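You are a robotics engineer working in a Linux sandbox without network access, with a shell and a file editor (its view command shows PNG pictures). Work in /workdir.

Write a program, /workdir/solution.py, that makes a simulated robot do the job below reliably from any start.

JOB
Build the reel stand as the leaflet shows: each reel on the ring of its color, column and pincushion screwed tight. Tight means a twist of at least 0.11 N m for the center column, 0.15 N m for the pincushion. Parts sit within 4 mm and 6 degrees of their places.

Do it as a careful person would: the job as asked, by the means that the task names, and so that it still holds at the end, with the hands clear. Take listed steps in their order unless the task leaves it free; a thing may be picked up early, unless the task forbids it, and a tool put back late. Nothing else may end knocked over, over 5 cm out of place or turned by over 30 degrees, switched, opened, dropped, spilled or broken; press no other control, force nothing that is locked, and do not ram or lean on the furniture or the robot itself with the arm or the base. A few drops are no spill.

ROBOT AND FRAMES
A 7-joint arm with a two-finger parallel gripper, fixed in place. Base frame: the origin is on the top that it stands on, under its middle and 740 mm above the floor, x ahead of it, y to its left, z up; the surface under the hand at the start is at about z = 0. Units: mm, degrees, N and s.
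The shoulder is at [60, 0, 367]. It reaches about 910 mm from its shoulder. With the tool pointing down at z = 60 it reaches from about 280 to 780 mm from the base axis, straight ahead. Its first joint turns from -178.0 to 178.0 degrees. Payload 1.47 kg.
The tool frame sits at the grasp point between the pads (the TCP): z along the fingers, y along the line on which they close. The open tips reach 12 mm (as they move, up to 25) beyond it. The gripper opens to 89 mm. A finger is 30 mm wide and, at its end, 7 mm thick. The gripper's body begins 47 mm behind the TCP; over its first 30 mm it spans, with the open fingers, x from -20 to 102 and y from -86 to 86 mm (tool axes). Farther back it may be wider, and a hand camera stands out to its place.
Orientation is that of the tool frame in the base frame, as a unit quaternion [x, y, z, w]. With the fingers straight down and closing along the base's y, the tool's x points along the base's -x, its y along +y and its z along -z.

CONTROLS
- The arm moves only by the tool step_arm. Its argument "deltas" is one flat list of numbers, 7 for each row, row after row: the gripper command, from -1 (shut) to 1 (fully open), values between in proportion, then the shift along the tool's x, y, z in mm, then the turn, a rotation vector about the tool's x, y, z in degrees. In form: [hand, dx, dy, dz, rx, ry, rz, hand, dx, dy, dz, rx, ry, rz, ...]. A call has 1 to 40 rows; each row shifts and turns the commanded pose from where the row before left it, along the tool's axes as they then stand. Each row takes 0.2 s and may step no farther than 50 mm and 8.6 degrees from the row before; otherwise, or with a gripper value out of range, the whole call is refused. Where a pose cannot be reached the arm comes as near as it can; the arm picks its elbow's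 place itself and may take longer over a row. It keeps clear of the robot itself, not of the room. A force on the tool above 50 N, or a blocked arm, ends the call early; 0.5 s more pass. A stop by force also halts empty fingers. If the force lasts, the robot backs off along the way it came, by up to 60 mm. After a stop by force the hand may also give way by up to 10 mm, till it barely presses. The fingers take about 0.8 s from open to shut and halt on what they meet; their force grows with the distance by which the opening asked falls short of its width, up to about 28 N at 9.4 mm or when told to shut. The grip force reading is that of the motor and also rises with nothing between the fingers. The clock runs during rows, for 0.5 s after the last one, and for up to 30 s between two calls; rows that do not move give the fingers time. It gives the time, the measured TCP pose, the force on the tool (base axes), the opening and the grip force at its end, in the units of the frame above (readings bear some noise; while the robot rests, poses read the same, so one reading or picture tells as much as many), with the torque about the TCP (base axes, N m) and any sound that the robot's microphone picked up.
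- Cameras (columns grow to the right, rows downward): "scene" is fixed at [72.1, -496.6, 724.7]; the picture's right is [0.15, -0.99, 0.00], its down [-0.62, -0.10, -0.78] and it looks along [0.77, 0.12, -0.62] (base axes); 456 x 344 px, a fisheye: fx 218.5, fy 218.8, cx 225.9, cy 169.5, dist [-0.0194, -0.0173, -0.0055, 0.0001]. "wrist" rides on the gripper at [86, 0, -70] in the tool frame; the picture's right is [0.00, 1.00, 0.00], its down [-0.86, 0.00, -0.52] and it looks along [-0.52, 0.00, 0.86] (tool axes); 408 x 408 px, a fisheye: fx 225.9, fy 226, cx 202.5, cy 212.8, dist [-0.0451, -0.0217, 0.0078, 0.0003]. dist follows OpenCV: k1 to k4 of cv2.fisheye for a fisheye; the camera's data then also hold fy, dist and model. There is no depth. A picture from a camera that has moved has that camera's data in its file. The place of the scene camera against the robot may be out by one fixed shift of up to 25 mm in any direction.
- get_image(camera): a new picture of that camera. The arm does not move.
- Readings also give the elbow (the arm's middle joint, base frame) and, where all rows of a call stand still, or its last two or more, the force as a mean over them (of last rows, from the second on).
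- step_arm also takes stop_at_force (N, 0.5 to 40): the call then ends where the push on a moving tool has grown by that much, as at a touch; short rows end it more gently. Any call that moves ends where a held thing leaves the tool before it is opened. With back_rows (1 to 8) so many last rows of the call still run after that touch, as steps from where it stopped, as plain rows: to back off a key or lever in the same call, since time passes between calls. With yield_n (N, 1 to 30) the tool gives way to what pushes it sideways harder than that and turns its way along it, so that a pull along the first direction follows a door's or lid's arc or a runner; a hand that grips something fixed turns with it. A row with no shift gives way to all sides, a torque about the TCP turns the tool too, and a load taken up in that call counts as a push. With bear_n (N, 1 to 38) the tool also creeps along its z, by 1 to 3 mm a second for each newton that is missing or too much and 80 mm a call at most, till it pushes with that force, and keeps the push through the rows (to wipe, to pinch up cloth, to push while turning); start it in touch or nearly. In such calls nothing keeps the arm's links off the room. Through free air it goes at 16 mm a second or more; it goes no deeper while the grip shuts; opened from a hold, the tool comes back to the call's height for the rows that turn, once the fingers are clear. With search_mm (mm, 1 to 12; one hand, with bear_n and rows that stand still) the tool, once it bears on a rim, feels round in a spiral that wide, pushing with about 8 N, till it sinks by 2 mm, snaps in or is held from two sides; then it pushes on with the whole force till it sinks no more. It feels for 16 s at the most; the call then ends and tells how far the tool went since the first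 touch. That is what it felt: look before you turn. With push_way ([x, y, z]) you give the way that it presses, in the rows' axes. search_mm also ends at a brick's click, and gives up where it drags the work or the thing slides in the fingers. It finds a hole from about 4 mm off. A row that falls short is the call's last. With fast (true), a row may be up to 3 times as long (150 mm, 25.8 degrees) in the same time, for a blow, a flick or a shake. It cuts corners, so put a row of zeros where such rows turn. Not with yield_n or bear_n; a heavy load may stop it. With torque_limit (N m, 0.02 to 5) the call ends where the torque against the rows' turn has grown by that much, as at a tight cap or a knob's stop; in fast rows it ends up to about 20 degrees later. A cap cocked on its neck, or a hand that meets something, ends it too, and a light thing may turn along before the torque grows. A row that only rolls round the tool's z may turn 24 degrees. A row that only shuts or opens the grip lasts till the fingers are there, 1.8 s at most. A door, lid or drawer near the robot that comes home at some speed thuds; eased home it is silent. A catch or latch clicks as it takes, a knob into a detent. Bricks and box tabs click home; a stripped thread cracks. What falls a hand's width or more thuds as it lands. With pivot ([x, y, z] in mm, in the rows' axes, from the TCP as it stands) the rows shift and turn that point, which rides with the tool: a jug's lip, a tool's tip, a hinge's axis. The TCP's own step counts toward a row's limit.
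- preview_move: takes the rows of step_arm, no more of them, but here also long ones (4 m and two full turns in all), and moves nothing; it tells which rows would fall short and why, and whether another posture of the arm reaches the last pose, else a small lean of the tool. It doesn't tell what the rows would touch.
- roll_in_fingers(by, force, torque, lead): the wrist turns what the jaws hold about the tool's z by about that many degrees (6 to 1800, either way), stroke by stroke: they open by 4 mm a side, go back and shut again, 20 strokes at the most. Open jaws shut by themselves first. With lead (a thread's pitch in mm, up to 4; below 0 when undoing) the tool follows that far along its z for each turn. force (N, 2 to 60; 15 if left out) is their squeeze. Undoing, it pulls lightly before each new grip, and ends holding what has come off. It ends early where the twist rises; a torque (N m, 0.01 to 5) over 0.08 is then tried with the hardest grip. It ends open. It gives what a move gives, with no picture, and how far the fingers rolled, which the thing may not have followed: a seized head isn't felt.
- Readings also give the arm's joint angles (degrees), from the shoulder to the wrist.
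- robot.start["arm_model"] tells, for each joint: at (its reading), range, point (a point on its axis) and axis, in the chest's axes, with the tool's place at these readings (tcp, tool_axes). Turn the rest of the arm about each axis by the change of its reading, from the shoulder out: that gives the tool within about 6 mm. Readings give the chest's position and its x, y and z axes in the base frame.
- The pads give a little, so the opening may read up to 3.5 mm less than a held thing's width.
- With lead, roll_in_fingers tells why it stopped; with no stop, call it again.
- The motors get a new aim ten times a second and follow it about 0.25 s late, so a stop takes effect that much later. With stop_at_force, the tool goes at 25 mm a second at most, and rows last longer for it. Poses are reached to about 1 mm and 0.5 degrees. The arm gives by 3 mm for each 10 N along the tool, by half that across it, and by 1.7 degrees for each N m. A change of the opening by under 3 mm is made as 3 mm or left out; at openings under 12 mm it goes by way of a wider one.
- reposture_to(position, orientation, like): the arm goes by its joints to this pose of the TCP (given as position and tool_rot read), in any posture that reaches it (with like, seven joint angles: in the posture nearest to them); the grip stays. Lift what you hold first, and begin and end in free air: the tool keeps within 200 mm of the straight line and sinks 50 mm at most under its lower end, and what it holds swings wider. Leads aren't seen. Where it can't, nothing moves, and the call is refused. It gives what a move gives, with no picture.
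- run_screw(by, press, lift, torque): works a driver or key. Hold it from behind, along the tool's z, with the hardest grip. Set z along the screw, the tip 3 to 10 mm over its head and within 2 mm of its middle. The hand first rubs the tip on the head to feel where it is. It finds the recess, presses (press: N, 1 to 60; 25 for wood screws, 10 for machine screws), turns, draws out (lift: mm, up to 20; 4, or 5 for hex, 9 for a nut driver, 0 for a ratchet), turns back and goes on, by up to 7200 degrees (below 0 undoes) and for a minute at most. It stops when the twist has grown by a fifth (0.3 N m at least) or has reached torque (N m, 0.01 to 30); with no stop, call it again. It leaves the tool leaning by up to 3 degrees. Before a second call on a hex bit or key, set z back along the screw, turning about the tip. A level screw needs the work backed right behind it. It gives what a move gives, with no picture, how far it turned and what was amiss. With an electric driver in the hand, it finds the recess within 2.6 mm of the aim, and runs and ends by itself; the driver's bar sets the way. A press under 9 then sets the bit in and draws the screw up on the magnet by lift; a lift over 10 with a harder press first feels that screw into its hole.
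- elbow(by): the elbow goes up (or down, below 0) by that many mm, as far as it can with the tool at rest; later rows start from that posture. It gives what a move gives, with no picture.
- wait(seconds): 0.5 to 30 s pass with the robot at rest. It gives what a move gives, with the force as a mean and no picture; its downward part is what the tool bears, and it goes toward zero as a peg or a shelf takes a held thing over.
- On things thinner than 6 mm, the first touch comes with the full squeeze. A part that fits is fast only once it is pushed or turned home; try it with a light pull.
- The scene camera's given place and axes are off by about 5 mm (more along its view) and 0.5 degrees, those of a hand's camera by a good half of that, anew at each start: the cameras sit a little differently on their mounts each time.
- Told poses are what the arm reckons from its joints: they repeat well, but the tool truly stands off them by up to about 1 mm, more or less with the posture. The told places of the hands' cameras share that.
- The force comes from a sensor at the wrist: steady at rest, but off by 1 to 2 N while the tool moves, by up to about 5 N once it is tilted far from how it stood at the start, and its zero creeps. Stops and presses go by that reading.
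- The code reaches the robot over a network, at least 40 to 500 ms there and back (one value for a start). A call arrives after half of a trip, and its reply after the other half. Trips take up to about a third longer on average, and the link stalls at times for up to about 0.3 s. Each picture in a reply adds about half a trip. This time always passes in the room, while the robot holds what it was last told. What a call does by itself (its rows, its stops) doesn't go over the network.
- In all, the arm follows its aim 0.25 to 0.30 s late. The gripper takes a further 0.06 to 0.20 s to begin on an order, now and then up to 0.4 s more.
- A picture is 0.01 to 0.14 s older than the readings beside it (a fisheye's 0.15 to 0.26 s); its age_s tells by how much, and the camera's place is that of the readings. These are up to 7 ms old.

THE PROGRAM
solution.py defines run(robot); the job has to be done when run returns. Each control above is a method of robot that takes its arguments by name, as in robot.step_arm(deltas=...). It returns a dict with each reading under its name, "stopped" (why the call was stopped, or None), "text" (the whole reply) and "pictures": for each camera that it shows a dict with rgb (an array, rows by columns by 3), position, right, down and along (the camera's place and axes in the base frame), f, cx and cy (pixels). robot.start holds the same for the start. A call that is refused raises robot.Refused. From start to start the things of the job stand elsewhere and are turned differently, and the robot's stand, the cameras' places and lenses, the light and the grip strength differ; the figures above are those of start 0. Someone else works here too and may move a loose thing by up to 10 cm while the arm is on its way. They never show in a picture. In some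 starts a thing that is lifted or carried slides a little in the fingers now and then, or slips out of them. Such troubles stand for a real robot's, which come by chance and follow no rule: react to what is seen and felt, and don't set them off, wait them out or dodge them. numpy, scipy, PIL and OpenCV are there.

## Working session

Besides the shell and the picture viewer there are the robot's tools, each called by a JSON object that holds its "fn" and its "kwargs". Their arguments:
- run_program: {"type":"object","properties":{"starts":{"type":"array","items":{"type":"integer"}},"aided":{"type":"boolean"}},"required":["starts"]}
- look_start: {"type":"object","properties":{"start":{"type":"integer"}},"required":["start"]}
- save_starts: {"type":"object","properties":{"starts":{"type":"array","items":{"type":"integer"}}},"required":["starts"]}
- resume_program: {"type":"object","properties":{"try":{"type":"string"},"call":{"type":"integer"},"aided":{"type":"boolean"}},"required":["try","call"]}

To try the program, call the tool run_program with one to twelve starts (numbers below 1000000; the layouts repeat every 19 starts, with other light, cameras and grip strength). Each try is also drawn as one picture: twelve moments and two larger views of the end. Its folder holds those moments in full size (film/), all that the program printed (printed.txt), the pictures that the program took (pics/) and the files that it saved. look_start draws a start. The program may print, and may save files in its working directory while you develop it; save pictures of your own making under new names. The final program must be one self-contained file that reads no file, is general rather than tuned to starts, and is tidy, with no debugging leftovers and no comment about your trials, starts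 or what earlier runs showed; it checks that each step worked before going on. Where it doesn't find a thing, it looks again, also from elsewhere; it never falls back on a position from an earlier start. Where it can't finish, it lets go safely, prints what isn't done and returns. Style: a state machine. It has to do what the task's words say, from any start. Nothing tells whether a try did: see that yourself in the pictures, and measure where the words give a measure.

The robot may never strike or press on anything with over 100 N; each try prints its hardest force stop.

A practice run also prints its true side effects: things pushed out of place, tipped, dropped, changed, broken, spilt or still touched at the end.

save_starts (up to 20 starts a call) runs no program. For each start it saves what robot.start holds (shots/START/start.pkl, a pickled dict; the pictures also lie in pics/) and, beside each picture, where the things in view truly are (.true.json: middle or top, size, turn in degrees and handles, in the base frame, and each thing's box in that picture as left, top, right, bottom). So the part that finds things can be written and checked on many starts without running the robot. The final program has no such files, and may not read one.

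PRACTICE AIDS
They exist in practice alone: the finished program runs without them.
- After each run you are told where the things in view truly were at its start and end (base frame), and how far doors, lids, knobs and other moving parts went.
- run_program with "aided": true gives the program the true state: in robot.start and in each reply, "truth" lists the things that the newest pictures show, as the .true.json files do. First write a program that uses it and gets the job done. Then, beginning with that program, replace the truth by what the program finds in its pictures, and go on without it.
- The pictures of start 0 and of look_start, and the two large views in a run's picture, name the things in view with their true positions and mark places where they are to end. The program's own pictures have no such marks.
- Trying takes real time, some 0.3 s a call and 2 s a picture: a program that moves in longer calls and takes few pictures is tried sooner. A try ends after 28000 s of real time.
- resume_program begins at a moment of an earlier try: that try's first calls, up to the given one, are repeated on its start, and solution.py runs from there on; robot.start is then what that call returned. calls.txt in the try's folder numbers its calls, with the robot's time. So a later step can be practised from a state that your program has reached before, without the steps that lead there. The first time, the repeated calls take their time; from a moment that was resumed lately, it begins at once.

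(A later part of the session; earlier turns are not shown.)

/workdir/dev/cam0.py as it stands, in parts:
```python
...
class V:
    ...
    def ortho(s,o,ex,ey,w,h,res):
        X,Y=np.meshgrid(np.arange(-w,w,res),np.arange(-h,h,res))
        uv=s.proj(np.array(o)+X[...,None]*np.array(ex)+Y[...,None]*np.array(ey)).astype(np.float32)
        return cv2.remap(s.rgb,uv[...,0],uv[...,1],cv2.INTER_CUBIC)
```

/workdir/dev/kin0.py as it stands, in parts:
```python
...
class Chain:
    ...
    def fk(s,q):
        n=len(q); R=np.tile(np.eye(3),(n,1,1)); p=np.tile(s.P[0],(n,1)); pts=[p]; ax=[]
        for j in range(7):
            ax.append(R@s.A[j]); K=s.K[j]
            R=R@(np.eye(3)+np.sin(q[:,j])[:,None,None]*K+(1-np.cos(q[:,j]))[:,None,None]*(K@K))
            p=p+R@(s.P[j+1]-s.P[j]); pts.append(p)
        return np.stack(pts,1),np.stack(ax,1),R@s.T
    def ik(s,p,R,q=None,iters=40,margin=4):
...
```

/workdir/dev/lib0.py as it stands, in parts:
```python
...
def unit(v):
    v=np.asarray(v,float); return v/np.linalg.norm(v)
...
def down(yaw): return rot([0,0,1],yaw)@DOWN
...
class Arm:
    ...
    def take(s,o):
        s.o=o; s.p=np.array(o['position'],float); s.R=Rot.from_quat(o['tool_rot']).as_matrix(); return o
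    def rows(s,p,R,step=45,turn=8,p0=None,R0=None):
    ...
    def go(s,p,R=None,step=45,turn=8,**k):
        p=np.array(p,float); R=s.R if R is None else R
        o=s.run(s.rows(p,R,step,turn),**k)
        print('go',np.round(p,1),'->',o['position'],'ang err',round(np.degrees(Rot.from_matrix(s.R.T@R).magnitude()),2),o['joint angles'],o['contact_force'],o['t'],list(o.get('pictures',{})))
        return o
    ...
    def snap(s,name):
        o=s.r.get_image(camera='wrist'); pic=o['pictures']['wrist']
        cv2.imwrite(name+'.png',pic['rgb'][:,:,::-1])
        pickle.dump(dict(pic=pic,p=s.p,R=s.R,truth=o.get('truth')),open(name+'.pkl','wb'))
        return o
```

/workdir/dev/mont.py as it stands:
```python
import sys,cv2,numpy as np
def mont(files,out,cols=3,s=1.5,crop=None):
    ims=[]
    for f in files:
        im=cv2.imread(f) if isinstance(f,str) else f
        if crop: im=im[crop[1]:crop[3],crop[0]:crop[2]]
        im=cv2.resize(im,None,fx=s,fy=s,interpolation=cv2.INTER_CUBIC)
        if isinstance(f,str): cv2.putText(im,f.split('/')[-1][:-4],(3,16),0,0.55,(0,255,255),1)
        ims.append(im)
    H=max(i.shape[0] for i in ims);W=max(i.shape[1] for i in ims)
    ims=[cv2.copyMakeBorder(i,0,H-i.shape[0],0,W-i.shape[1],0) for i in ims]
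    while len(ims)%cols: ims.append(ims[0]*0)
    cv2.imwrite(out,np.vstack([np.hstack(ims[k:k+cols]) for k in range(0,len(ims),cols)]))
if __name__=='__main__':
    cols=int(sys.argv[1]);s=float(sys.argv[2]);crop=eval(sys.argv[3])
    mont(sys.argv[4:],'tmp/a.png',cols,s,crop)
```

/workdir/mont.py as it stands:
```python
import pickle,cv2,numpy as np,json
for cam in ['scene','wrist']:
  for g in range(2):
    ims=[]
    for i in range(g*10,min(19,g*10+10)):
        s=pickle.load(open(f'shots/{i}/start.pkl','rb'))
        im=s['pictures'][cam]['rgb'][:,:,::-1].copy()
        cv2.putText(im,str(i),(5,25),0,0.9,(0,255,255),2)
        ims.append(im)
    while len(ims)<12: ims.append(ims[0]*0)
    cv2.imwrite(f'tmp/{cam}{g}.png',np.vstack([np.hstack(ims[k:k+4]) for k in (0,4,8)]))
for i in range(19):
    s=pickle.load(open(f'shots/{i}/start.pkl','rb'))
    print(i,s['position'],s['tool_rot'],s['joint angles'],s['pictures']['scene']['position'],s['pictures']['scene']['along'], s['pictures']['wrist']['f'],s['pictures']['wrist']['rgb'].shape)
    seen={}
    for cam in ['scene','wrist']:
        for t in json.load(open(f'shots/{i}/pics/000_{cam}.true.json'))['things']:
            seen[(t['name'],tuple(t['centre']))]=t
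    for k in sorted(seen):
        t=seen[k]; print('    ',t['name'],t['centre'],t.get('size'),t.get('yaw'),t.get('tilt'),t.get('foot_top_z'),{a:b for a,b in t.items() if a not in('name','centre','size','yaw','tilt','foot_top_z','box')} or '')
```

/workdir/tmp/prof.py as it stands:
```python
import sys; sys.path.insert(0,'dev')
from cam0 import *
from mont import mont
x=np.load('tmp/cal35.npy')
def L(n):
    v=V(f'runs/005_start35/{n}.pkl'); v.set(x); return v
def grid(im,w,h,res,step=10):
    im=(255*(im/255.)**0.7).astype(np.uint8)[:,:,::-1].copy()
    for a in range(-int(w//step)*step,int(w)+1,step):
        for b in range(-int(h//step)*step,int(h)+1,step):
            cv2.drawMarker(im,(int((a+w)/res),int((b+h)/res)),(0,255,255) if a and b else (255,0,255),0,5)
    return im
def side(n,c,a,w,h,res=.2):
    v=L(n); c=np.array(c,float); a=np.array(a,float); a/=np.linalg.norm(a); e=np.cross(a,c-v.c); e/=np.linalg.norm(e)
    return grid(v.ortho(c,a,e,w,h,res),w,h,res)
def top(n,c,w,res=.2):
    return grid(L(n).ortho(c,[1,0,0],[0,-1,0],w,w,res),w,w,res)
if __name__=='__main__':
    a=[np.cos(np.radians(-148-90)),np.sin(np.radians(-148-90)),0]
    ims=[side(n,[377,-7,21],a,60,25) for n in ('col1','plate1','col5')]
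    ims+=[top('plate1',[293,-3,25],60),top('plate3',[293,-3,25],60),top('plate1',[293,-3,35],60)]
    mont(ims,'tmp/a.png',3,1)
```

View /workdir/tmp/a.png

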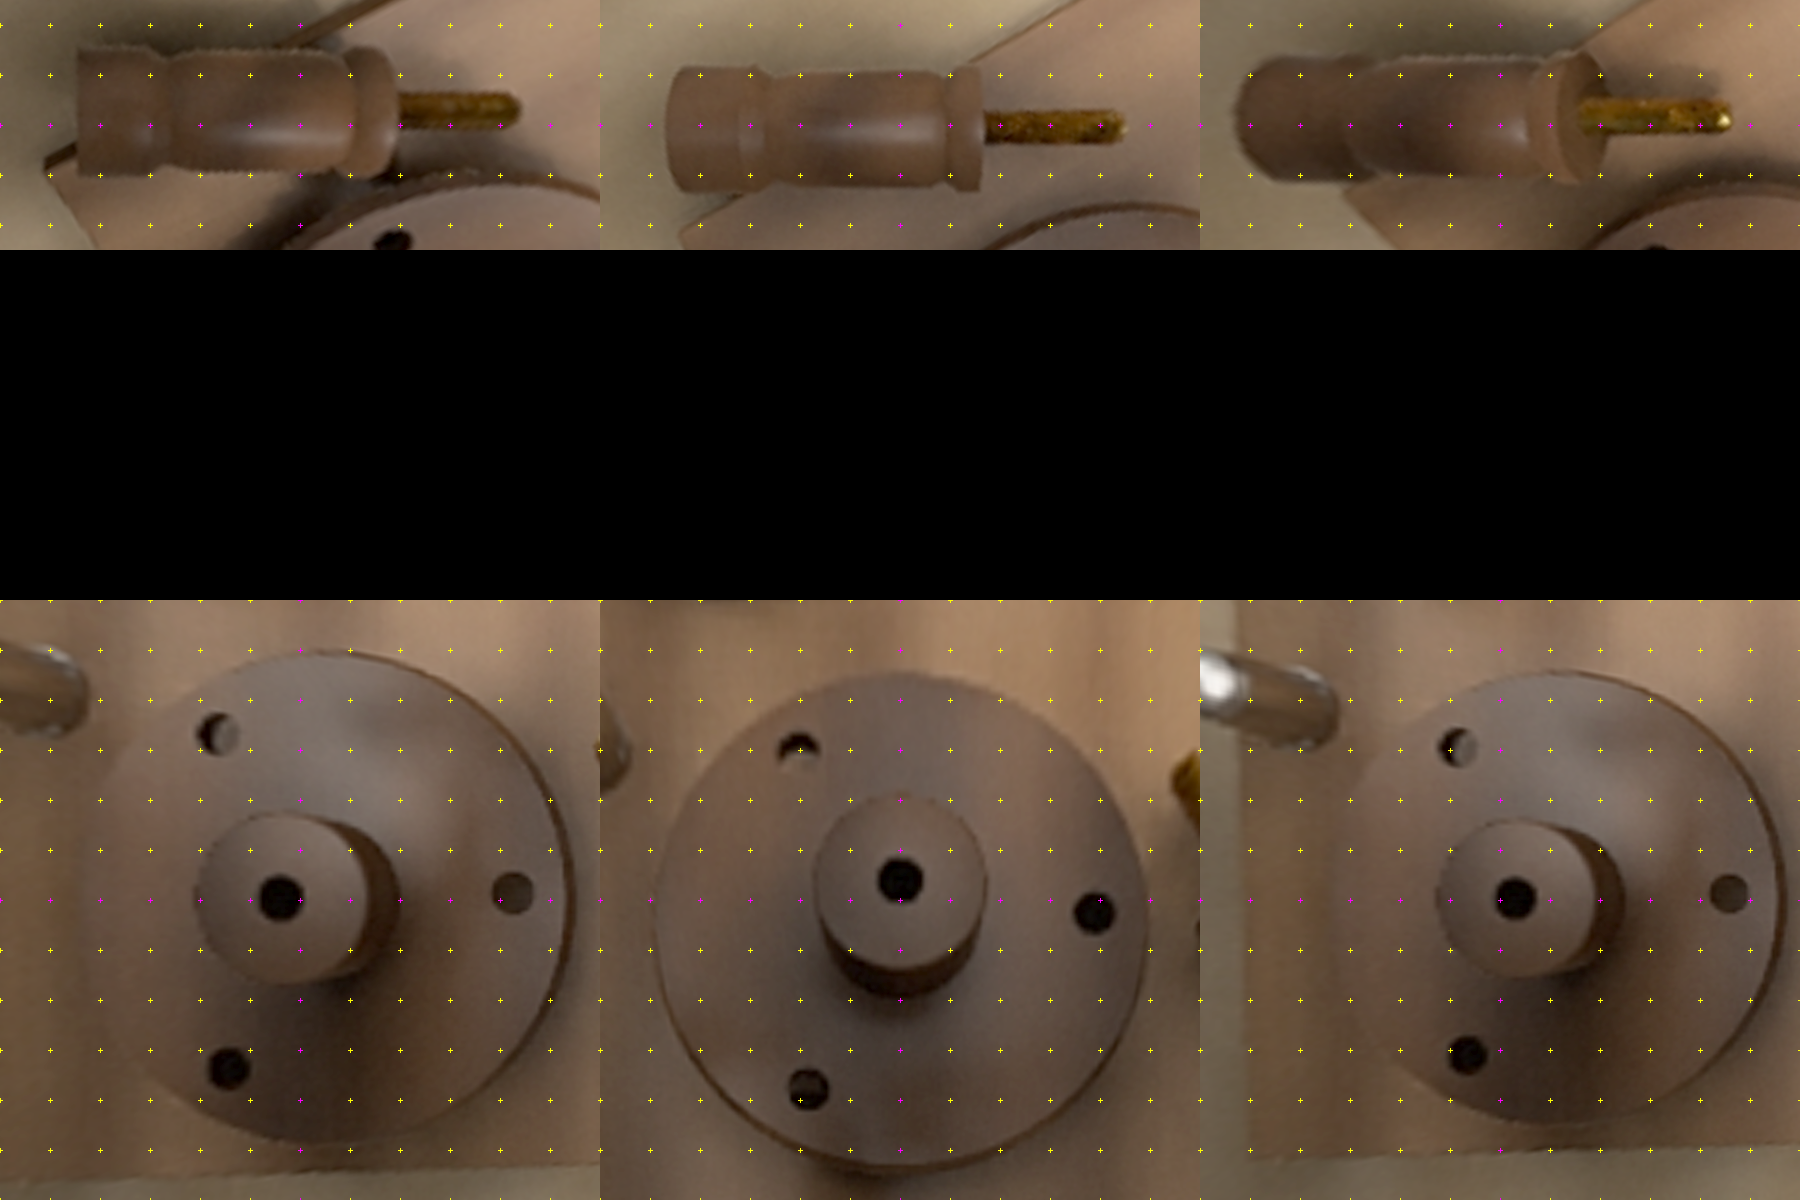

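```bash
cd /workdir; sed -i 's/^ZF=22/ZF=26/' tmp/cal.py; python3 tmp/cal.py | sed -n 6p; cat > tmp/tri.py <<'E'
import sys; sys.path.insert(0,'tmp')
from prof import *
def dark(names,P,r=5):
    P=np.array(P,float)
    for it in range(3):
        A=np.zeros((3,3));b=np.zeros(3);rs=[]
        for n in names:
            v=L(n); im=v.ortho(P,[1,0,0],[0,1,0],r+2,r+2,.2).astype(float).sum(-1)
            X,Y=np.meshgrid(np.arange(-r-2,r+2,.2),np.arange(-r-2,r+2,.2))
            lo,hi=im.min(),np.median(im[np.hypot(X,Y)>r+1]); w=np.clip((hi-im)/(hi-lo)*2.5-.75,0,1)*(np.hypot(X,Y)<r+2)
            Q=P+[(w*X).sum()/w.sum(),(w*Y).sum()/w.sum(),0]; d=Q-v.c; d/=np.linalg.norm(d); M=np.eye(3)-np.outer(d,d); A+=M;b+=M@v.c; rs.append(np.sqrt(w.sum()*.04/np.pi))
        P=np.linalg.solve(A,b)
    print(P,np.array(rs))
dark([f'plate{k}' for k in range(6)],[293,-3,35])
dark([f'reel{k}' for k in range(6)],[232,499,54])
for a in (2,122,242): dark([f'plate{k}' for k in range(6)],[293+41*np.cos(np.radians(a)),-3+41*np.sin(np.radians(a)),23])
dark([f'foot{k}' for k in range(10)],[321,280,26])
ims=[top('plate1',[293,-3,23],60),top('plate3',[293,-3,23],60),top('plate1',[293,-3,35],60)]
ims+=[top('foot1',[280,280,26],90,.3),top('foot3',[280,280,41],90,.3),top('pin1',[245,111,35],40,.133)]
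mont(ims,'tmp/a.png',3,1)
ims=[side(n,c,[0,0,1],30,30,.15) for n,c in [('thim1',[219,45,19]),('thim3',[219,45,19]),('pin3',[219,45,19]),('plate5',[219,45,19]),('thim1',[245,111,31]),('plate1',[245,111,31]),('foot1',[245,111,31]),('foot7',[245,111,31]),('lreel1',[232,499,31]),('rod1',[232,499,31])]]
a=[np.cos(np.radians(82)),np.sin(np.radians(82)),0]
ims+=[side(n,[210,386,16.5],a,30,30,.15) for n in('lreel3','lreel5')]
mont(ims,'tmp/b.png',4,1)
E
python3 tmp/tri.py
```

```text
[ -0.9    3.81   2.64  -0.05   0.41  -0.04 279.97 280.17  26.     0.13  40.81  22.4    0.     0.     0.  ] 0.219303713996444 0.15912153612974494
[293.06  -2.9   34.71] [4.32 4.43 4.33 4.44 4.35 4.55]
[231.22 498.7   53.16] [5.01 5.17 5.   5.16 4.9  4.97]
[333.88  -1.72  23.04] [4.23 4.43 4.36 4.48 4.31 4.44]
[271.51  32.49  23.59] [4.16 3.19 3.27 3.1  3.64 3.53]
[273.85 -38.73  22.61] [4.35 4.52 4.26 4.44 4.38 4.52]
[320.53 280.33  25.37] [4.36 4.63 4.39 4.42 4.37 4.23 4.8  4.74 4.51 4.46]
```

View /workdir/tmp/a.png

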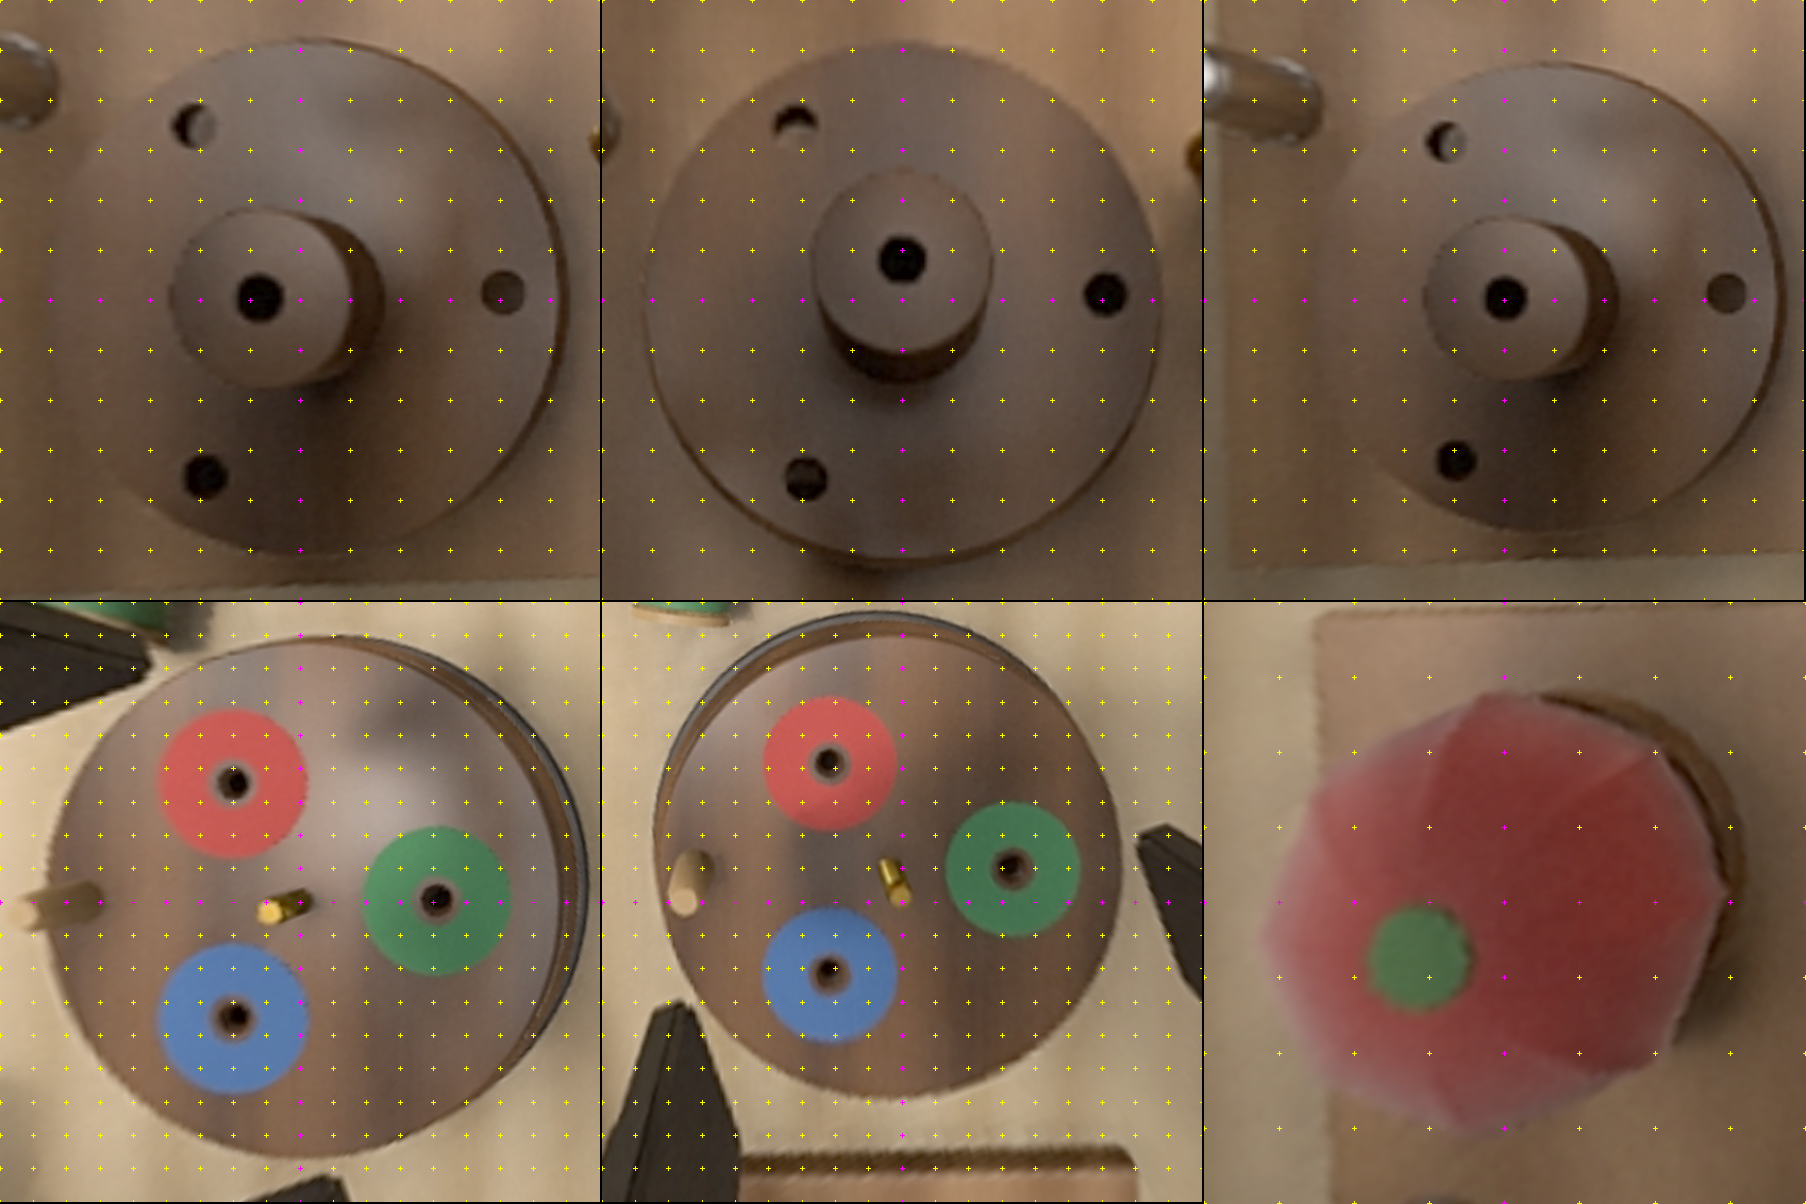

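View /workdir/tmp/b.png

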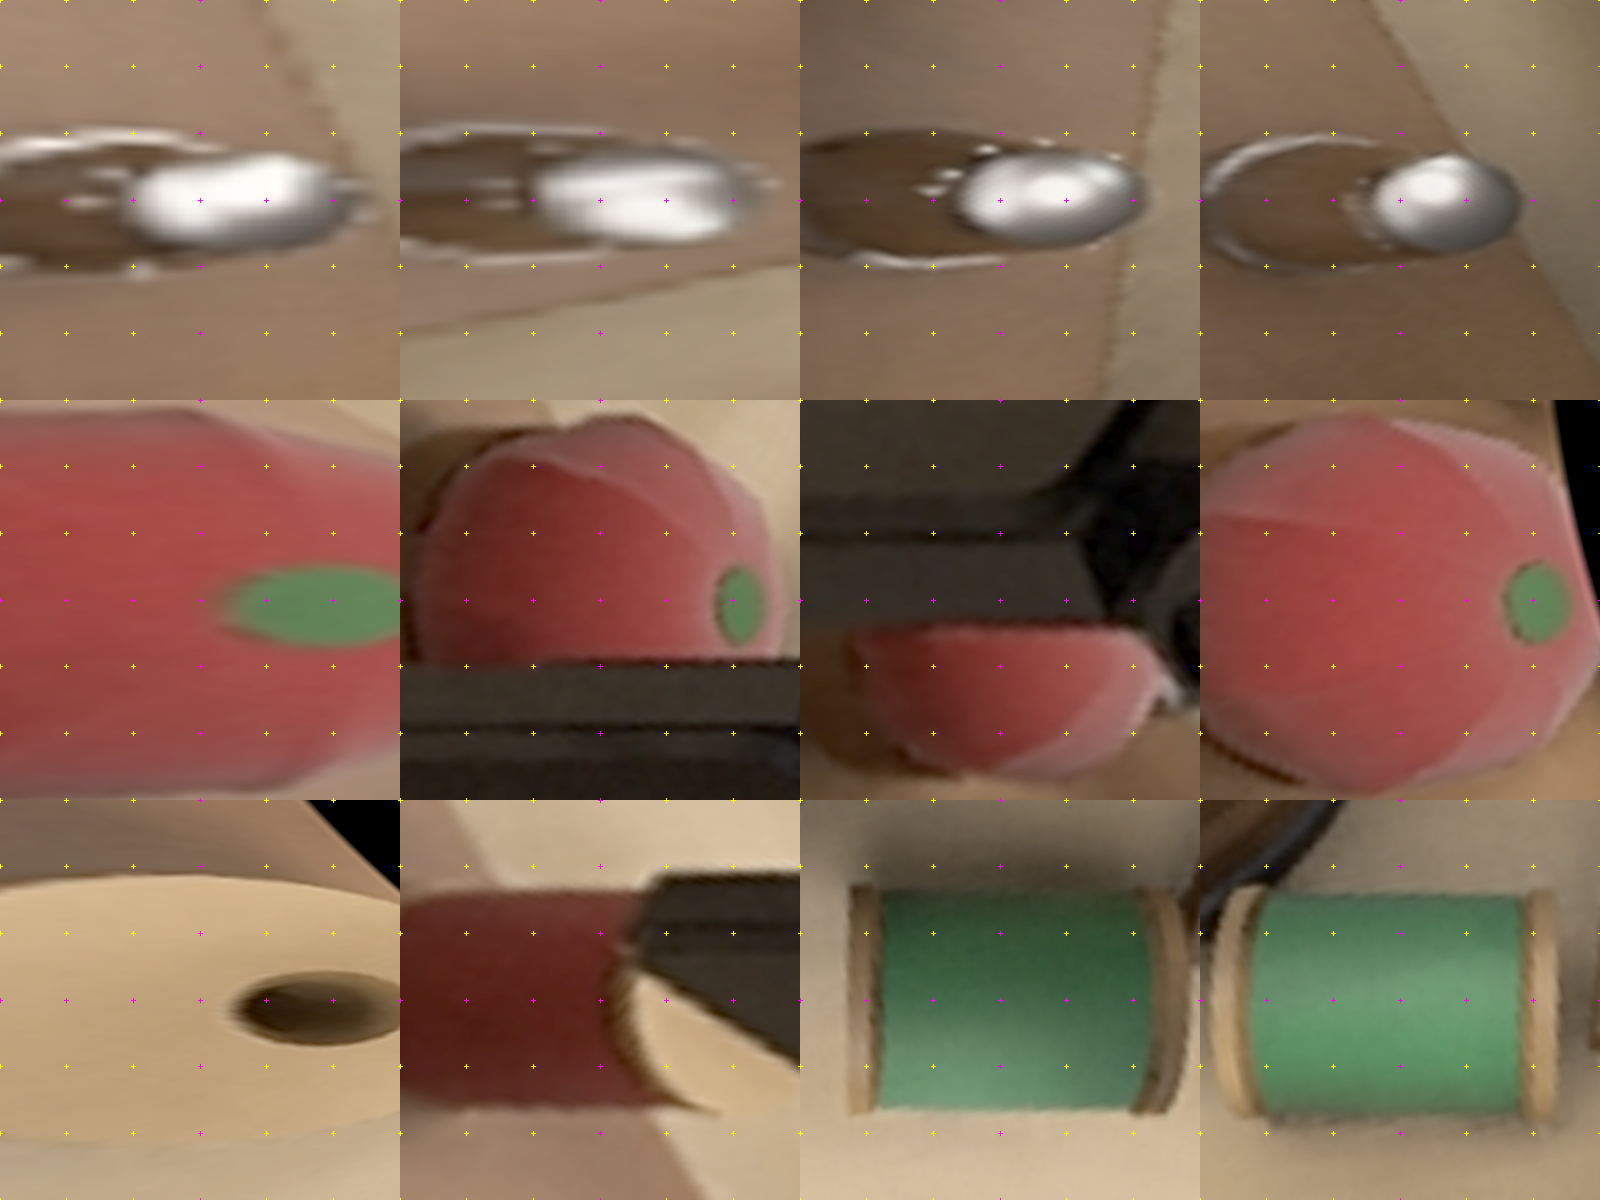

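```bash
cd /workdir; cat > dev/hand0.py <<'E'

np.set_printoptions(precision=1,suppress=True,linewidth=200)
def frame(z,x):
    z=unit(z); x=unit(np.array(x,float)-np.dot(x,z)*z); return np.array([x,np.cross(z,x),z]).T
def tip(w): return 12+np.sqrt(55**2-(35.465-(88.8-w)/2)**2)-42.04
def hor(d): return np.array([np.cos(np.radians(d)),np.sin(np.radians(d)),0])
Z=np.array([0,0,1.])
class H(Arm):
    def __init__(s,robot):
        super().__init__(robot); s.cp=s.p.copy(); s.cR=s.R.copy(); s.ch=Chain(robot.start); s.n=0
        if robot.start['width']<85 and robot.start['grip_force']>3: s.g=-1
    def show(s,tag):
        o=s.o; extra={k:v for k,v in o.items() if k not in('text','truth','pictures','t','position','tool_rot','contact_force','wrist_torque','width','grip_force','joint angles','elbow','chest position','chest axes','joints allow a turn about the tool\'s z of') and v is not None}
        print(tag,'p',s.p,'d',s.p-s.cp,'F',o['contact_force'],'T',o['wrist_torque'],'w',o['width'],o['grip_force'],'t',o['t'],extra or '')
    def rep(s,p,R):
        p=np.array(p,float); q,e=s.ch.ik(p,R)
        s.take(s.r.reposture_to(position=p.tolist(),orientation=Rot.from_matrix(R).as_quat().tolist(),like=np.degrees(q[0]).tolist())); s.cp=p; s.cR=R; s.show('rep '+str(np.round(s.o['joint angles'])))
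    def go(s,p,R=None,step=30,turn=8,tag='go',**k):
        p=np.array(p,float); R=s.cR if R is None else R
        o=s.run(s.rows(p,R,step,turn,s.cp,s.cR),**k); s.cp=p; s.cR=R; s.show(tag)
        if o['stopped']:
            s.cp=s.p.copy(); s.cR=s.R.copy()
        return o
    def still(s,n=3,tag='still',**k):
        o=s.run([[s.g,0,0,0,0,0,0]]*n,**k); s.show(tag); return o
    def grip(s,w):
        s.g=max(-1,min(1,w/44.4-1)); s.run([[s.g,0,0,0,0,0,0]]); s.still(2,f'grip {w}')
    def look(s,tag,*names):
        o=s.snap(f'{s.n:02d}_{tag}'); s.n+=1
        print('LOOK',tag,[(t['name'],t['centre'],t['yaw'],t['tilt']) for t in o['truth'] if t['name'] in names])
E
cat dev/lib0.py dev/kin0.py dev/hand0.py > solution.py; cat >> solution.py <<'E'
def run(robot):
    h=H(robot)
    c=np.array([377,-7,21.]); a=hor(122)
    z=unit(-Z-a); R=frame(z,Z)
    tipc=c-10*a+Z*0.0
    p=tipc-z*tip(26)
    h.grip(44)
    h.rep(p-z*60+Z*100,R); h.go(p-z*40); h.look('precol','center column'); h.go(p,step=5,stop_at_force=5)
    h.grip(0); h.look('gripcol','center column')
    h.go(p+Z*150); h.look('liftcol','center column')
    # column in tool frame
    ct=R.T@(c-p); at=R.T@a
    d=hor(45); R2=frame(unit(d-Z),-d-Z)
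    print(R2@at)
    spot=np.array([450,380,45.]); p2=spot-R2@ct
    h.rep(p2+Z*130,R2); h.look('upcol','center column')
    h.go(p2+Z*8); h.look('upcol2','center column'); h.go(p2-Z*4,step=1,stop_at_force=3); h.still(); h.look('setcol','center column')
    h.grip(44); h.go(h.cp-R2[:,2]*40); h.go(h.cp+Z*120); h.look('stood','center column')
E
```

```text
(no output)
```

{"fn": "run_program", "kwargs": {"starts": [35], "aided": true}}

```text
start 35: the program crashed; ended at 18 s after 12 calls; force stops 0; side effects: rs column is still touched; picture: runs/007_start35/film.png
truly, at the start (base frame, mm): brass rod middle [330.0, 560.0, 52.0], turned 90.0 degrees; cotton reel middle [232.0, 499.0, 31.0], turned 123.0 degrees; brass rod middle [330.0, 510.0, 52.0], turned 90.0 degrees; cotton reel middle [210.0, 386.0, 17.0], turned 172.0 degrees; brass rod middle [330.0, 460.0, 52.0], turned 90.0 degrees; cotton reel middle [257.0, 640.0, 23.0], turned 167.0 degrees; top plate middle [293.0, -3.0, 26.0], turned -88.0 degrees; thimble middle [219.0, 45.0, 19.0], turned 92.0 degrees; center column middle [377.0, -7.0, 21.0], turned -148.0 degrees; pincushion middle [245.0, 111.0, 31.0], turned 92.0 degrees; stand foot middle [280.0, 280.0, 21.0], turned -90.0 degrees; reel board middle [290.0, 510.0, 16.0], turned -90.0 degrees
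truly, at the end (base frame, mm): cotton reel middle [232.0, 499.0, 31.0], turned 123.0 degrees; cotton reel middle [210.0, 386.0, 17.0], turned 172.0 degrees; cotton reel middle [257.0, 640.0, 23.0], turned 167.0 degrees; top plate middle [292.0, -3.0, 26.0], turned -89.0 degrees; thimble middle [219.0, 45.0, 19.0], turned 92.0 degrees; center column middle [376.0, -7.0, 170.0], turned -148.0 degrees; pincushion middle [245.0, 111.0, 31.0], turned 92.0 degrees; top parts board middle [292.0, 42.0, 9.0], turned -88.0 degrees; stand leaflet middle [567.0, 49.0, 133.0], turned -91.0 degrees; orange shorts middle [225.0, -245.0, 42.0], its own corners (two of the hem, then the upper outer ends) [[177.0, -217.0, 1.0], [211.0, -301.0, 1.0], [263.0, -269.0, 4.0], [262.0, -219.0, 1.0]], the middle of its top edge [299.0, -225.0, 2.0], 19% lying open; stand foot middle [280.0, 280.0, 21.0], turned -90.0 degrees
grip 44 p [143.5 414.8 286.6] d [0. 0. 0.] F [-0.1, -0.1, 0.0] T [0.02, -0.01, 0.0] w 44.5 0.0 t 2.5 {'mean force': [-0.04, -0.02, -0.01]}
rep [ 30. -12.   4. 164. -63.  52. 143.] p [350.6  35.2 181. ] d [ 0.1 -0.2  0. ] F [-0.1, 0.2, -0.1] T [-0.04, -0.01, 0.0] w 44.5 0.0 t 8.2 
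go p [358.1  23.1  66.7] d [ 0.1 -0.3 -0.1] F [0.1, 0.2, 0.0] T [-0.04, 0.01, -0.02] w 44.5 0.0 t 9.7 
LOOK precol [('center column', [377.0, -7.0, 21.0], -148.0, 90)]
go p [373.8  -0.6  38.6] d [0.8 0.  0.1] F [-0.4, 0.4, -0.3] T [-0.08, -0.05, 0.0] w 44.5 0.0 t 12.2 
grip 0 p [373.1  -0.8  38.5] d [ 0.1 -0.2 -0. ] F [-0.2, 0.2, 0.2] T [-0.02, -0.01, 0.01] w 25.5 27.9 t 15.1 {'mean force': [-0.15, 0.26, 0.1]}
LOOK gripcol [('center column', [377.0, -7.0, 21.0], -149.0, 90)]
go p [372.7  -0.1 187.9] d [-0.3  0.5 -0.6] F [0.5, 0.9, -0.8] T [-0.12, 0.02, -0.07] w 25.5 27.9 t 17.0 
LOOK liftcol [('center column', [376.0, -7.0, 170.0], -148.0, 90)]
[0. 0. 1.]
Traceback (most recent call last):
  File "solution.py", line 126, in run
    h.rep(p2+Z*130,R2); h.look('upcol','center column')
    ~~~~~^^^^^^^^^^^^^
  File "solution.py", line 97, in rep
    s.take(s.r.reposture_to(position=p.tolist(),orientation=Rot.from_matrix(R).as_quat().tolist(),like=np.degrees(q[0]).tolist())); s.cp=p; s.cR=R; s.show('rep '+str(np.round(s.o['joint angles'])))
           ~~~~~~~~~~~~~~~~^^^^^^^^^^^^^^^^^^^^^^^^^^^^^^^^^^^^^^^^^^^^^^^^^^^^^^^^^^^^^^^^^^^^^^^^^^^^^^^^^^^^^^^^^^^^^^^^^^^^^^
Refused: it found no way there; nothing moved
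```

```bash
cd /workdir; cat >> dev/hand0.py <<'E'
    def rep(s,p,R):
        p=np.array(p,float); q,e=s.ch.ik(p,R); q0=np.radians(s.o['joint angles']); q=q[0]
        n=int(np.ceil(np.degrees(abs(q-q0).max())/70))
        print('   ik',np.degrees(q),e,n)
        for i in range(1,n+1):
            qi=q0+(q-q0)*i/n; pts,_,Ri=s.ch.fk(qi[None]); pi,Ri=(pts[0,7],Ri[0]) if i<n else (p,R)
            try: s.take(s.r.reposture_to(position=pi.tolist(),orientation=Rot.from_matrix(Ri).as_quat().tolist(),like=np.degrees(qi).tolist()))
            except s.r.Refused as ex:
                print('REFUSED',ex,pi,np.degrees(qi)); s.go(pi,Ri); print(s.o['joint angles'])
            s.cp=pi; s.cR=Ri
        s.show('rep '+str(np.round(s.o['joint angles'])))
E
cat dev/lib0.py dev/kin0.py dev/hand0.py > solution.py; cat >> solution.py <<'E'
def run(robot):
    h=H(robot)
    c=np.array([377,-7,21.]); a=hor(122)
    z=unit(-Z-a); R=frame(z,Z)
    tipc=c-10*a+Z*0.0
    p=tipc-z*tip(26)
    ct=R.T@(c-p); at=R.T@a
    d=hor(45); R2=frame(unit(d-Z),-d-Z)
    spot=np.array([450,380,45.]); p2=spot-R2@ct
    h.rep(p2+Z*130,R2); h.look('upcol','center column')
    h.go(p2+Z*8); h.look('upcol2','center column'); h.go(p2-Z*4,step=1,stop_at_force=3); h.still(); h.look('setcol','center column')
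    h.grip(44); h.go(h.cp-R2[:,2]*40); h.go(h.cp+Z*120); h.look('stood','center column')
    t=[t for t in h.r.get_image(camera='wrist')['truth'] if t['name']=='center column'][0]
    c=np.array(t['centre']); R=down(225)
    p=np.array([c[0],c[1],58.]); h.rep(p+Z*110,R); h.go(p+Z*50); h.look('above','center column'); h.go(p,step=5,stop_at_force=5); h.grip(0)
    h.go(p+Z*70); h.look('held','center column')
    h.go([280,280,58+41+10]); h.look('overstud','center column')
    h.go([280,280,58+26],step=1,stop_at_force=3); h.still(); h.look('onstud','center column')
    for k in range(4):
        h.take(robot.roll_in_fingers(by=720,force=20,torque=0.13,lead=1.5)); h.show('roll'); print(h.o['text']); h.look('rolled','center column','stand foot')
E
```

```text
(no output)
```

{"fn": "resume_program", "kwargs": {"try": "007_start35", "call": 11, "aided": true}}

```text
start 35: the program ran to its end; ended at 158 s after 37 calls; force stops 0; side effects: none; picture: runs/008_start35/film.png
truly, at the start (base frame, mm): brass rod middle [330.0, 560.0, 52.0], turned 90.0 degrees; cotton reel middle [232.0, 499.0, 31.0], turned 123.0 degrees; brass rod middle [330.0, 510.0, 52.0], turned 90.0 degrees; cotton reel middle [210.0, 386.0, 17.0], turned 172.0 degrees; brass rod middle [330.0, 460.0, 52.0], turned 90.0 degrees; cotton reel middle [257.0, 640.0, 23.0], turned 167.0 degrees; top plate middle [293.0, -3.0, 26.0], turned -88.0 degrees; thimble middle [219.0, 45.0, 19.0], turned 92.0 degrees; center column middle [377.0, -7.0, 21.0], turned -148.0 degrees; pincushion middle [245.0, 111.0, 31.0], turned 92.0 degrees; stand foot middle [280.0, 280.0, 21.0], turned -90.0 degrees; reel board middle [290.0, 510.0, 16.0], turned -90.0 degrees
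truly, at the end (base frame, mm): cotton reel middle [232.0, 499.0, 31.0], turned 123.0 degrees; cotton reel middle [210.0, 386.0, 17.0], turned 172.0 degrees; cotton reel middle [257.0, 640.0, 23.0], turned 167.0 degrees; top plate middle [292.0, -3.0, 26.0], turned -89.0 degrees; center column middle [280.0, 280.0, 71.0], turned 132.0 degrees; pincushion middle [245.0, 111.0, 31.0], turned 92.0 degrees; stand foot middle [280.0, 280.0, 21.0], turned -90.0 degrees; reel board middle [290.0, 510.0, 16.0], turned -90.0 degrees; top parts board middle [292.0, 42.0, 9.0], turned -88.0 degrees; stand leaflet middle [567.0, 49.0, 133.0], turned -91.0 degrees; small neck band middle [450.0, 598.0, 2.0], its own corners [[415.0, 518.0, 1.0], [481.0, 518.0, 1.0], [484.0, 519.0, 2.0], [417.0, 518.0, 3.0]], 56% lying open
279.4  83.5] d [ 0.4 -0.2 -4.1] F [0.3, 0.3, 0.1] T [-0.04, 0.06, 0.0] w 38.4 0.0 t 133.6 {'stopped': 'the twist at the wrist rose to the torque asked for', 'mean force': [0.35, 0.33, 0.05], 'fingers rolled': 319.0, 'strokes': 4}
t: 133.6
position: [279.9, 279.4, 83.5]
tool_rot: [0.826, -0.564, -0.001, 0.003]
contact_force: [0.3, 0.3, 0.1]
mean force: [0.35, 0.33, 0.05]
wrist_torque: [-0.04, 0.06, 0.0]
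width: 38.4
grip_force: 0.0
joint angles: [69.7, 13.5, -15.3, 151.7, 13.2, 15.9, 110.8]
elbow: [114.1, 106.0, 640.0]
chest position: [0.0, -0.2, 367.1]
chest axes: [[1.0, 0.0, 0.0], [0.0, 1.0, 0.0], [0.0, 0.0, 1.0]]
fingers rolled: 319.0
strokes: 4
stopped: the twist at the wrist rose to the torque asked for
LOOK rolled [('center column', [280.0, 280.0, 71.0], 137.0, 0), ('stand foot', [280.0, 280.0, 21.0], -90.0, 0)]
roll p [279.9 279.3  83.5] d [ 0.4 -0.3 -4.1] F [0.6, 0.1, -0.1] T [0.0, 0.08, 0.0] w 38.4 0.0 t 145.9 {'stopped': 'the twist at the wrist rose to the torque asked for', 'mean force': [0.44, 0.02, 0.03], 'fingers rolled': 1.0, 'strokes': 2}
t: 145.9
position: [279.9, 279.3, 83.5]
tool_rot: [0.813, -0.582, -0.001, 0.003]
contact_force: [0.6, 0.1, -0.1]
mean force: [0.44, 0.02, 0.03]
wrist_torque: [0.0, 0.08, 0.0]
width: 38.4
grip_force: 0.0
joint angles: [69.8, 13.5, -15.4, 151.7, 13.6, 16.0, 112.9]
elbow: [114.1, 106.0, 640.0]
chest position: [0.0, -0.2, 367.1]
chest axes: [[1.0, 0.0, 0.0], [0.0, 1.0, 0.0], [0.0, 0.0, 1.0]]
fingers rolled: 1.0
strokes: 2
stopped: the twist at the wrist rose to the torque asked for
LOOK rolled [('center column', [280.0, 280.0, 71.0], 133.0, 0), ('stand foot', [280.0, 280.0, 21.0], -90.0, 0)]
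roll p [279.8 279.3  83.4] d [ 0.3 -0.3 -4.2] F [0.4, 0.0, 0.0] T [0.0, 0.07, 0.01] w 38.4 0.1 t 157.8 {'stopped': 'the twist at the wrist rose to the torque asked for', 'mean force': [0.44, 0.03, 0.01], 'fingers rolled': 1.0, 'strokes': 2}
t: 157.8
position: [279.8, 279.3, 83.4]
tool_rot: [0.808, -0.589, -0.002, 0.002]
contact_force: [0.4, 0.0, 0.0]
mean force: [0.44, 0.03, 0.01]
wrist_torque: [0.0, 0.07, 0.01]
width: 38.4
grip_force: 0.1
joint angles: [69.7, 13.5, -15.3, 151.8, 13.7, 15.8, 113.8]
elbow: [114.1, 106.0, 640.0]
chest position: [0.0, -0.2, 367.1]
chest axes: [[1.0, 0.0, 0.0], [0.0, 1.0, 0.0], [0.0, 0.0, 1.0]]
fingers rolled: 1.0
strokes: 2
stopped: the twist at the wrist rose to the torque asked for
LOOK rolled [('center column', [280.0, 280.0, 71.0], 132.0, 0), ('stand foot', [280.0, 280.0, 21.0], -90.0, 0)]
```

```bash
cd /workdir; grep -vE "^(t|position|tool_rot|contact_force|mean force|wrist_torque|width|grip_force|joint angles|elbow|chest.*):" runs/008_start35/printed.txt | cut -c1-330 | head -44; tail -5 runs/008_start35/calls.txt; python3 dev/mont.py 4 1.5 "(50,80,358,360)" runs/007_start35/0[12]*.png runs/008_start35/0[0126789]_*.png; ls runs/008_start35
```

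```text
   ik [ 33.1  21.1  12.4 147.4   5.4 -33.3 171. ] [7.5] 2
rep [ 29.  22.  17. 147.   7. -33. 170.] p [437.7 368.3 182.8] d [0.1 0.7 0.3] F [-0.2, 0.1, -0.3] T [-0.02, -0.01, -0.02] w 25.5 27.9 t 20.9 
LOOK upcol [('center column', [451.0, 380.0, 176.0], 126.0, 0)]
go p [437.9 367.5  59.7] d [ 0.3 -0.1 -0.8] F [0.1, 0.3, -0.1] T [-0.05, 0.03, -0.01] w 25.5 27.9 t 22.9 
LOOK upcol2 [('center column', [451.0, 379.0, 53.0], 126.0, 0)]
STOP stopped in row 11: the force on the tool changed by as much as was asked; the commanded pose now lies on the row's line, as far along as the tool got
go p [437.3 367.2  52.1] d [-0.3 -0.4  3.6] F [0.0, 0.2, 0.4] T [0.0, -0.04, -0.02] w 25.5 27.9 t 26.2 {'stopped': "stopped in row 11: the force on the tool changed by as much as was asked; the commanded pose now lies on the row's line, as far along as the tool got", 'stopped in row 11': "the force on the tool changed by as much
still p [437.3 367.2  52.1] d [0. 0. 0.] F [0.0, 0.2, 0.3] T [-0.02, -0.03, -0.02] w 25.5 28.1 t 27.5 {'mean force': [0.01, 0.17, 0.3]}
LOOK setcol [('center column', [450.0, 379.0, 45.0], 126.0, 0)]
grip 44 p [437.3 367.2  52. ] d [ 0.   0.  -0.1] F [-0.1, 0.1, -0.1] T [0.0, -0.02, -0.01] w 43.7 0.1 t 30.1 {'mean force': [-0.13, 0.19, -0.11]}
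go p [417.3 347.3  80.4] d [0.  0.1 0. ] F [0.0, 0.2, 0.0] T [-0.02, 0.01, -0.01] w 43.7 0.0 t 31.4 
go p [417.  347.8 200.3] d [-0.3  0.6 -0.1] F [-0.5, 0.6, 0.0] T [-0.06, -0.04, -0.07] w 43.7 0.1 t 33.1 
LOOK stood [('center column', [450.0, 379.0, 45.0], 126.0, 0)]
   ik [ 44.2  25.8  -0.  110.4  -0.   43.9  -0.8] [0.] 3
rep [ 43.  26.   1. 110.  -1.  44.  -1.] p [449.7 379.1 167.4] d [-0.3  0.1 -0.6] F [0.1, 0.3, -0.3] T [-0.05, 0.01, 0.0] w 43.7 0.1 t 39.7 
go p [450.  379.4 108. ] d [0.  0.4 0. ] F [0.0, 0.4, 0.1] T [-0.06, -0.01, -0.01] w 43.7 0.2 t 40.8 
LOOK above [('center column', [450.0, 379.0, 45.0], 126.0, 0)]
go p [449.6 379.   57.3] d [-0.4  0.  -0.7] F [0.2, 0.1, -0.1] T [-0.02, 0.05, 0.0] w 43.7 0.0 t 43.8 
grip 0 p [449.7 379.1  57.4] d [-0.3  0.1 -0.6] F [-0.1, 0.1, 0.1] T [-0.02, -0.02, 0.0] w 25.5 27.9 t 46.1 {'mean force': [-0.05, 0.1, -0.02]}
go p [449.6 379.2 127.8] d [-0.4  0.2 -0.2] F [0.2, 0.3, -0.4] T [-0.05, 0.03, 0.0] w 25.5 28.2 t 47.6 
LOOK held [('center column', [450.0, 379.0, 115.0], 126.0, 0)]
go p [279.5 279.7 108.8] d [-0.5 -0.3 -0.2] F [-0.3, 0.4, -0.2] T [-0.06, -0.03, 0.0] w 25.5 28.1 t 49.9 
LOOK overstud [('center column', [280.0, 280.0, 96.0], 126.0, 0)]
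STOP stopped in row 23: the force on the tool changed by as much as was asked; the commanded pose now lies on the row's line, as far along as the tool got
go p [279.5 279.6  87.6] d [-0.5 -0.4  3.6] F [-1.5, -0.5, -0.3] T [-0.05, -0.02, 0.0] w 25.5 27.2 t 55.4 {'stopped': "stopped in row 23: the force on the tool changed by as much as was asked; the commanded pose now lies on the row's line, as far along as the tool got", 'stopped in row 23': "the force on the tool changed by as m
still p [279.5 279.6  87.6] d [0. 0. 0.] F [-2.0, -0.9, -0.4] T [-0.08, -0.02, 0.0] w 25.5 27.8 t 56.7 {'mean force': [-1.81, -0.73, -0.37]}
LOOK onstud [('center column', [280.0, 280.0, 75.0], 126.0, 0)]
roll p [279.6 279.7  84.9] d [ 0.1  0.1 -2.7] F [0.1, 0.2, -0.1] T [-0.02, 0.02, -0.01] w 38.4 0.0 t 97.9 {'mean force': [0.02, 0.23, 0.01], 'fingers rolled': 720.0, 'strokes': 5}
fingers rolled: 720.0
strokes: 5
LOOK rolled [('center column', [280.0, 280.0, 72.0], 125.0, 0), ('stand foot', [280.0, 280.0, 21.0], -90.0, 0)]
roll p [279.9 279.4  83.5] d [ 0.4 -0.2 -4.1] F [0.3, 0.3, 0.1] T [-0.04, 0.06, 0.0] w 38.4 0.0 t 133.6 {'stopped': 'the twist at the wrist rose to the torque asked for', 'mean force': [0.35, 0.33, 0.05], 'fingers rolled': 319.0, 'strokes': 4}
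fingers rolled: 319.0
strokes: 4
stopped: the twist at the wrist rose to the torque asked for
LOOK rolled [('center column', [280.0, 280.0, 71.0], 137.0, 0), ('stand foot', [280.0, 280.0, 21.0], -90.0, 0)]
roll p [279.9 279.3  83.5] d [ 0.4 -0.3 -4.1] F [0.6, 0.1, -0.1] T [0.0, 0.08, 0.0] w 38.4 0.0 t 145.9 {'stopped': 'the twist at the wrist rose to the torque asked for', 'mean force': [0.44, 0.02, 0.03], 'fingers rolled': 1.0, 'strokes': 2}
fingers rolled: 1.0
strokes: 2
stopped: the twist at the wrist rose to the torque asked for
LOOK rolled [('center column', [280.0, 280.0, 71.0], 133.0, 0), ('stand foot', [280.0, 280.0, 21.0], -90.0, 0)]
roll p [279.8 279.3  83.4] d [ 0.3 -0.3 -4.2] F [0.4, 0.0, 0.0] T [0.0, 0.07, 0.01] w 38.4 0.1 t 157.8 {'stopped': 'the twist at the wrist rose to the torque asked for', 'mean force': [0.44, 0.03, 0.01], 'fingers rolled': 1.0, 'strokes': 2}
fingers rolled: 1.0
strokes: 2
44 133.7 s get_image
45 145.9 s roll_in_fingers
46 146.0 s get_image
47 157.8 s roll_in_fingers
48 157.9 s get_image
00_upcol.pkl
00_upcol.png
01_upcol2.pkl
01_upcol2.png
02_setcol.pkl
02_setcol.png
03_stood.pkl
03_stood.png
04_above.pkl
04_above.png
05_held.pkl
05_held.png
06_overstud.pkl
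06_overstud.png
07_onstud.pkl
07_onstud.png
08_rolled.pkl
08_rolled.png
09_rolled.pkl
09_rolled.png
10_rolled.pkl
10_rolled.png
11_rolled.pkl
11_rolled.png
calls.txt
film
film.png
pics
printed.txt
solution.py
```

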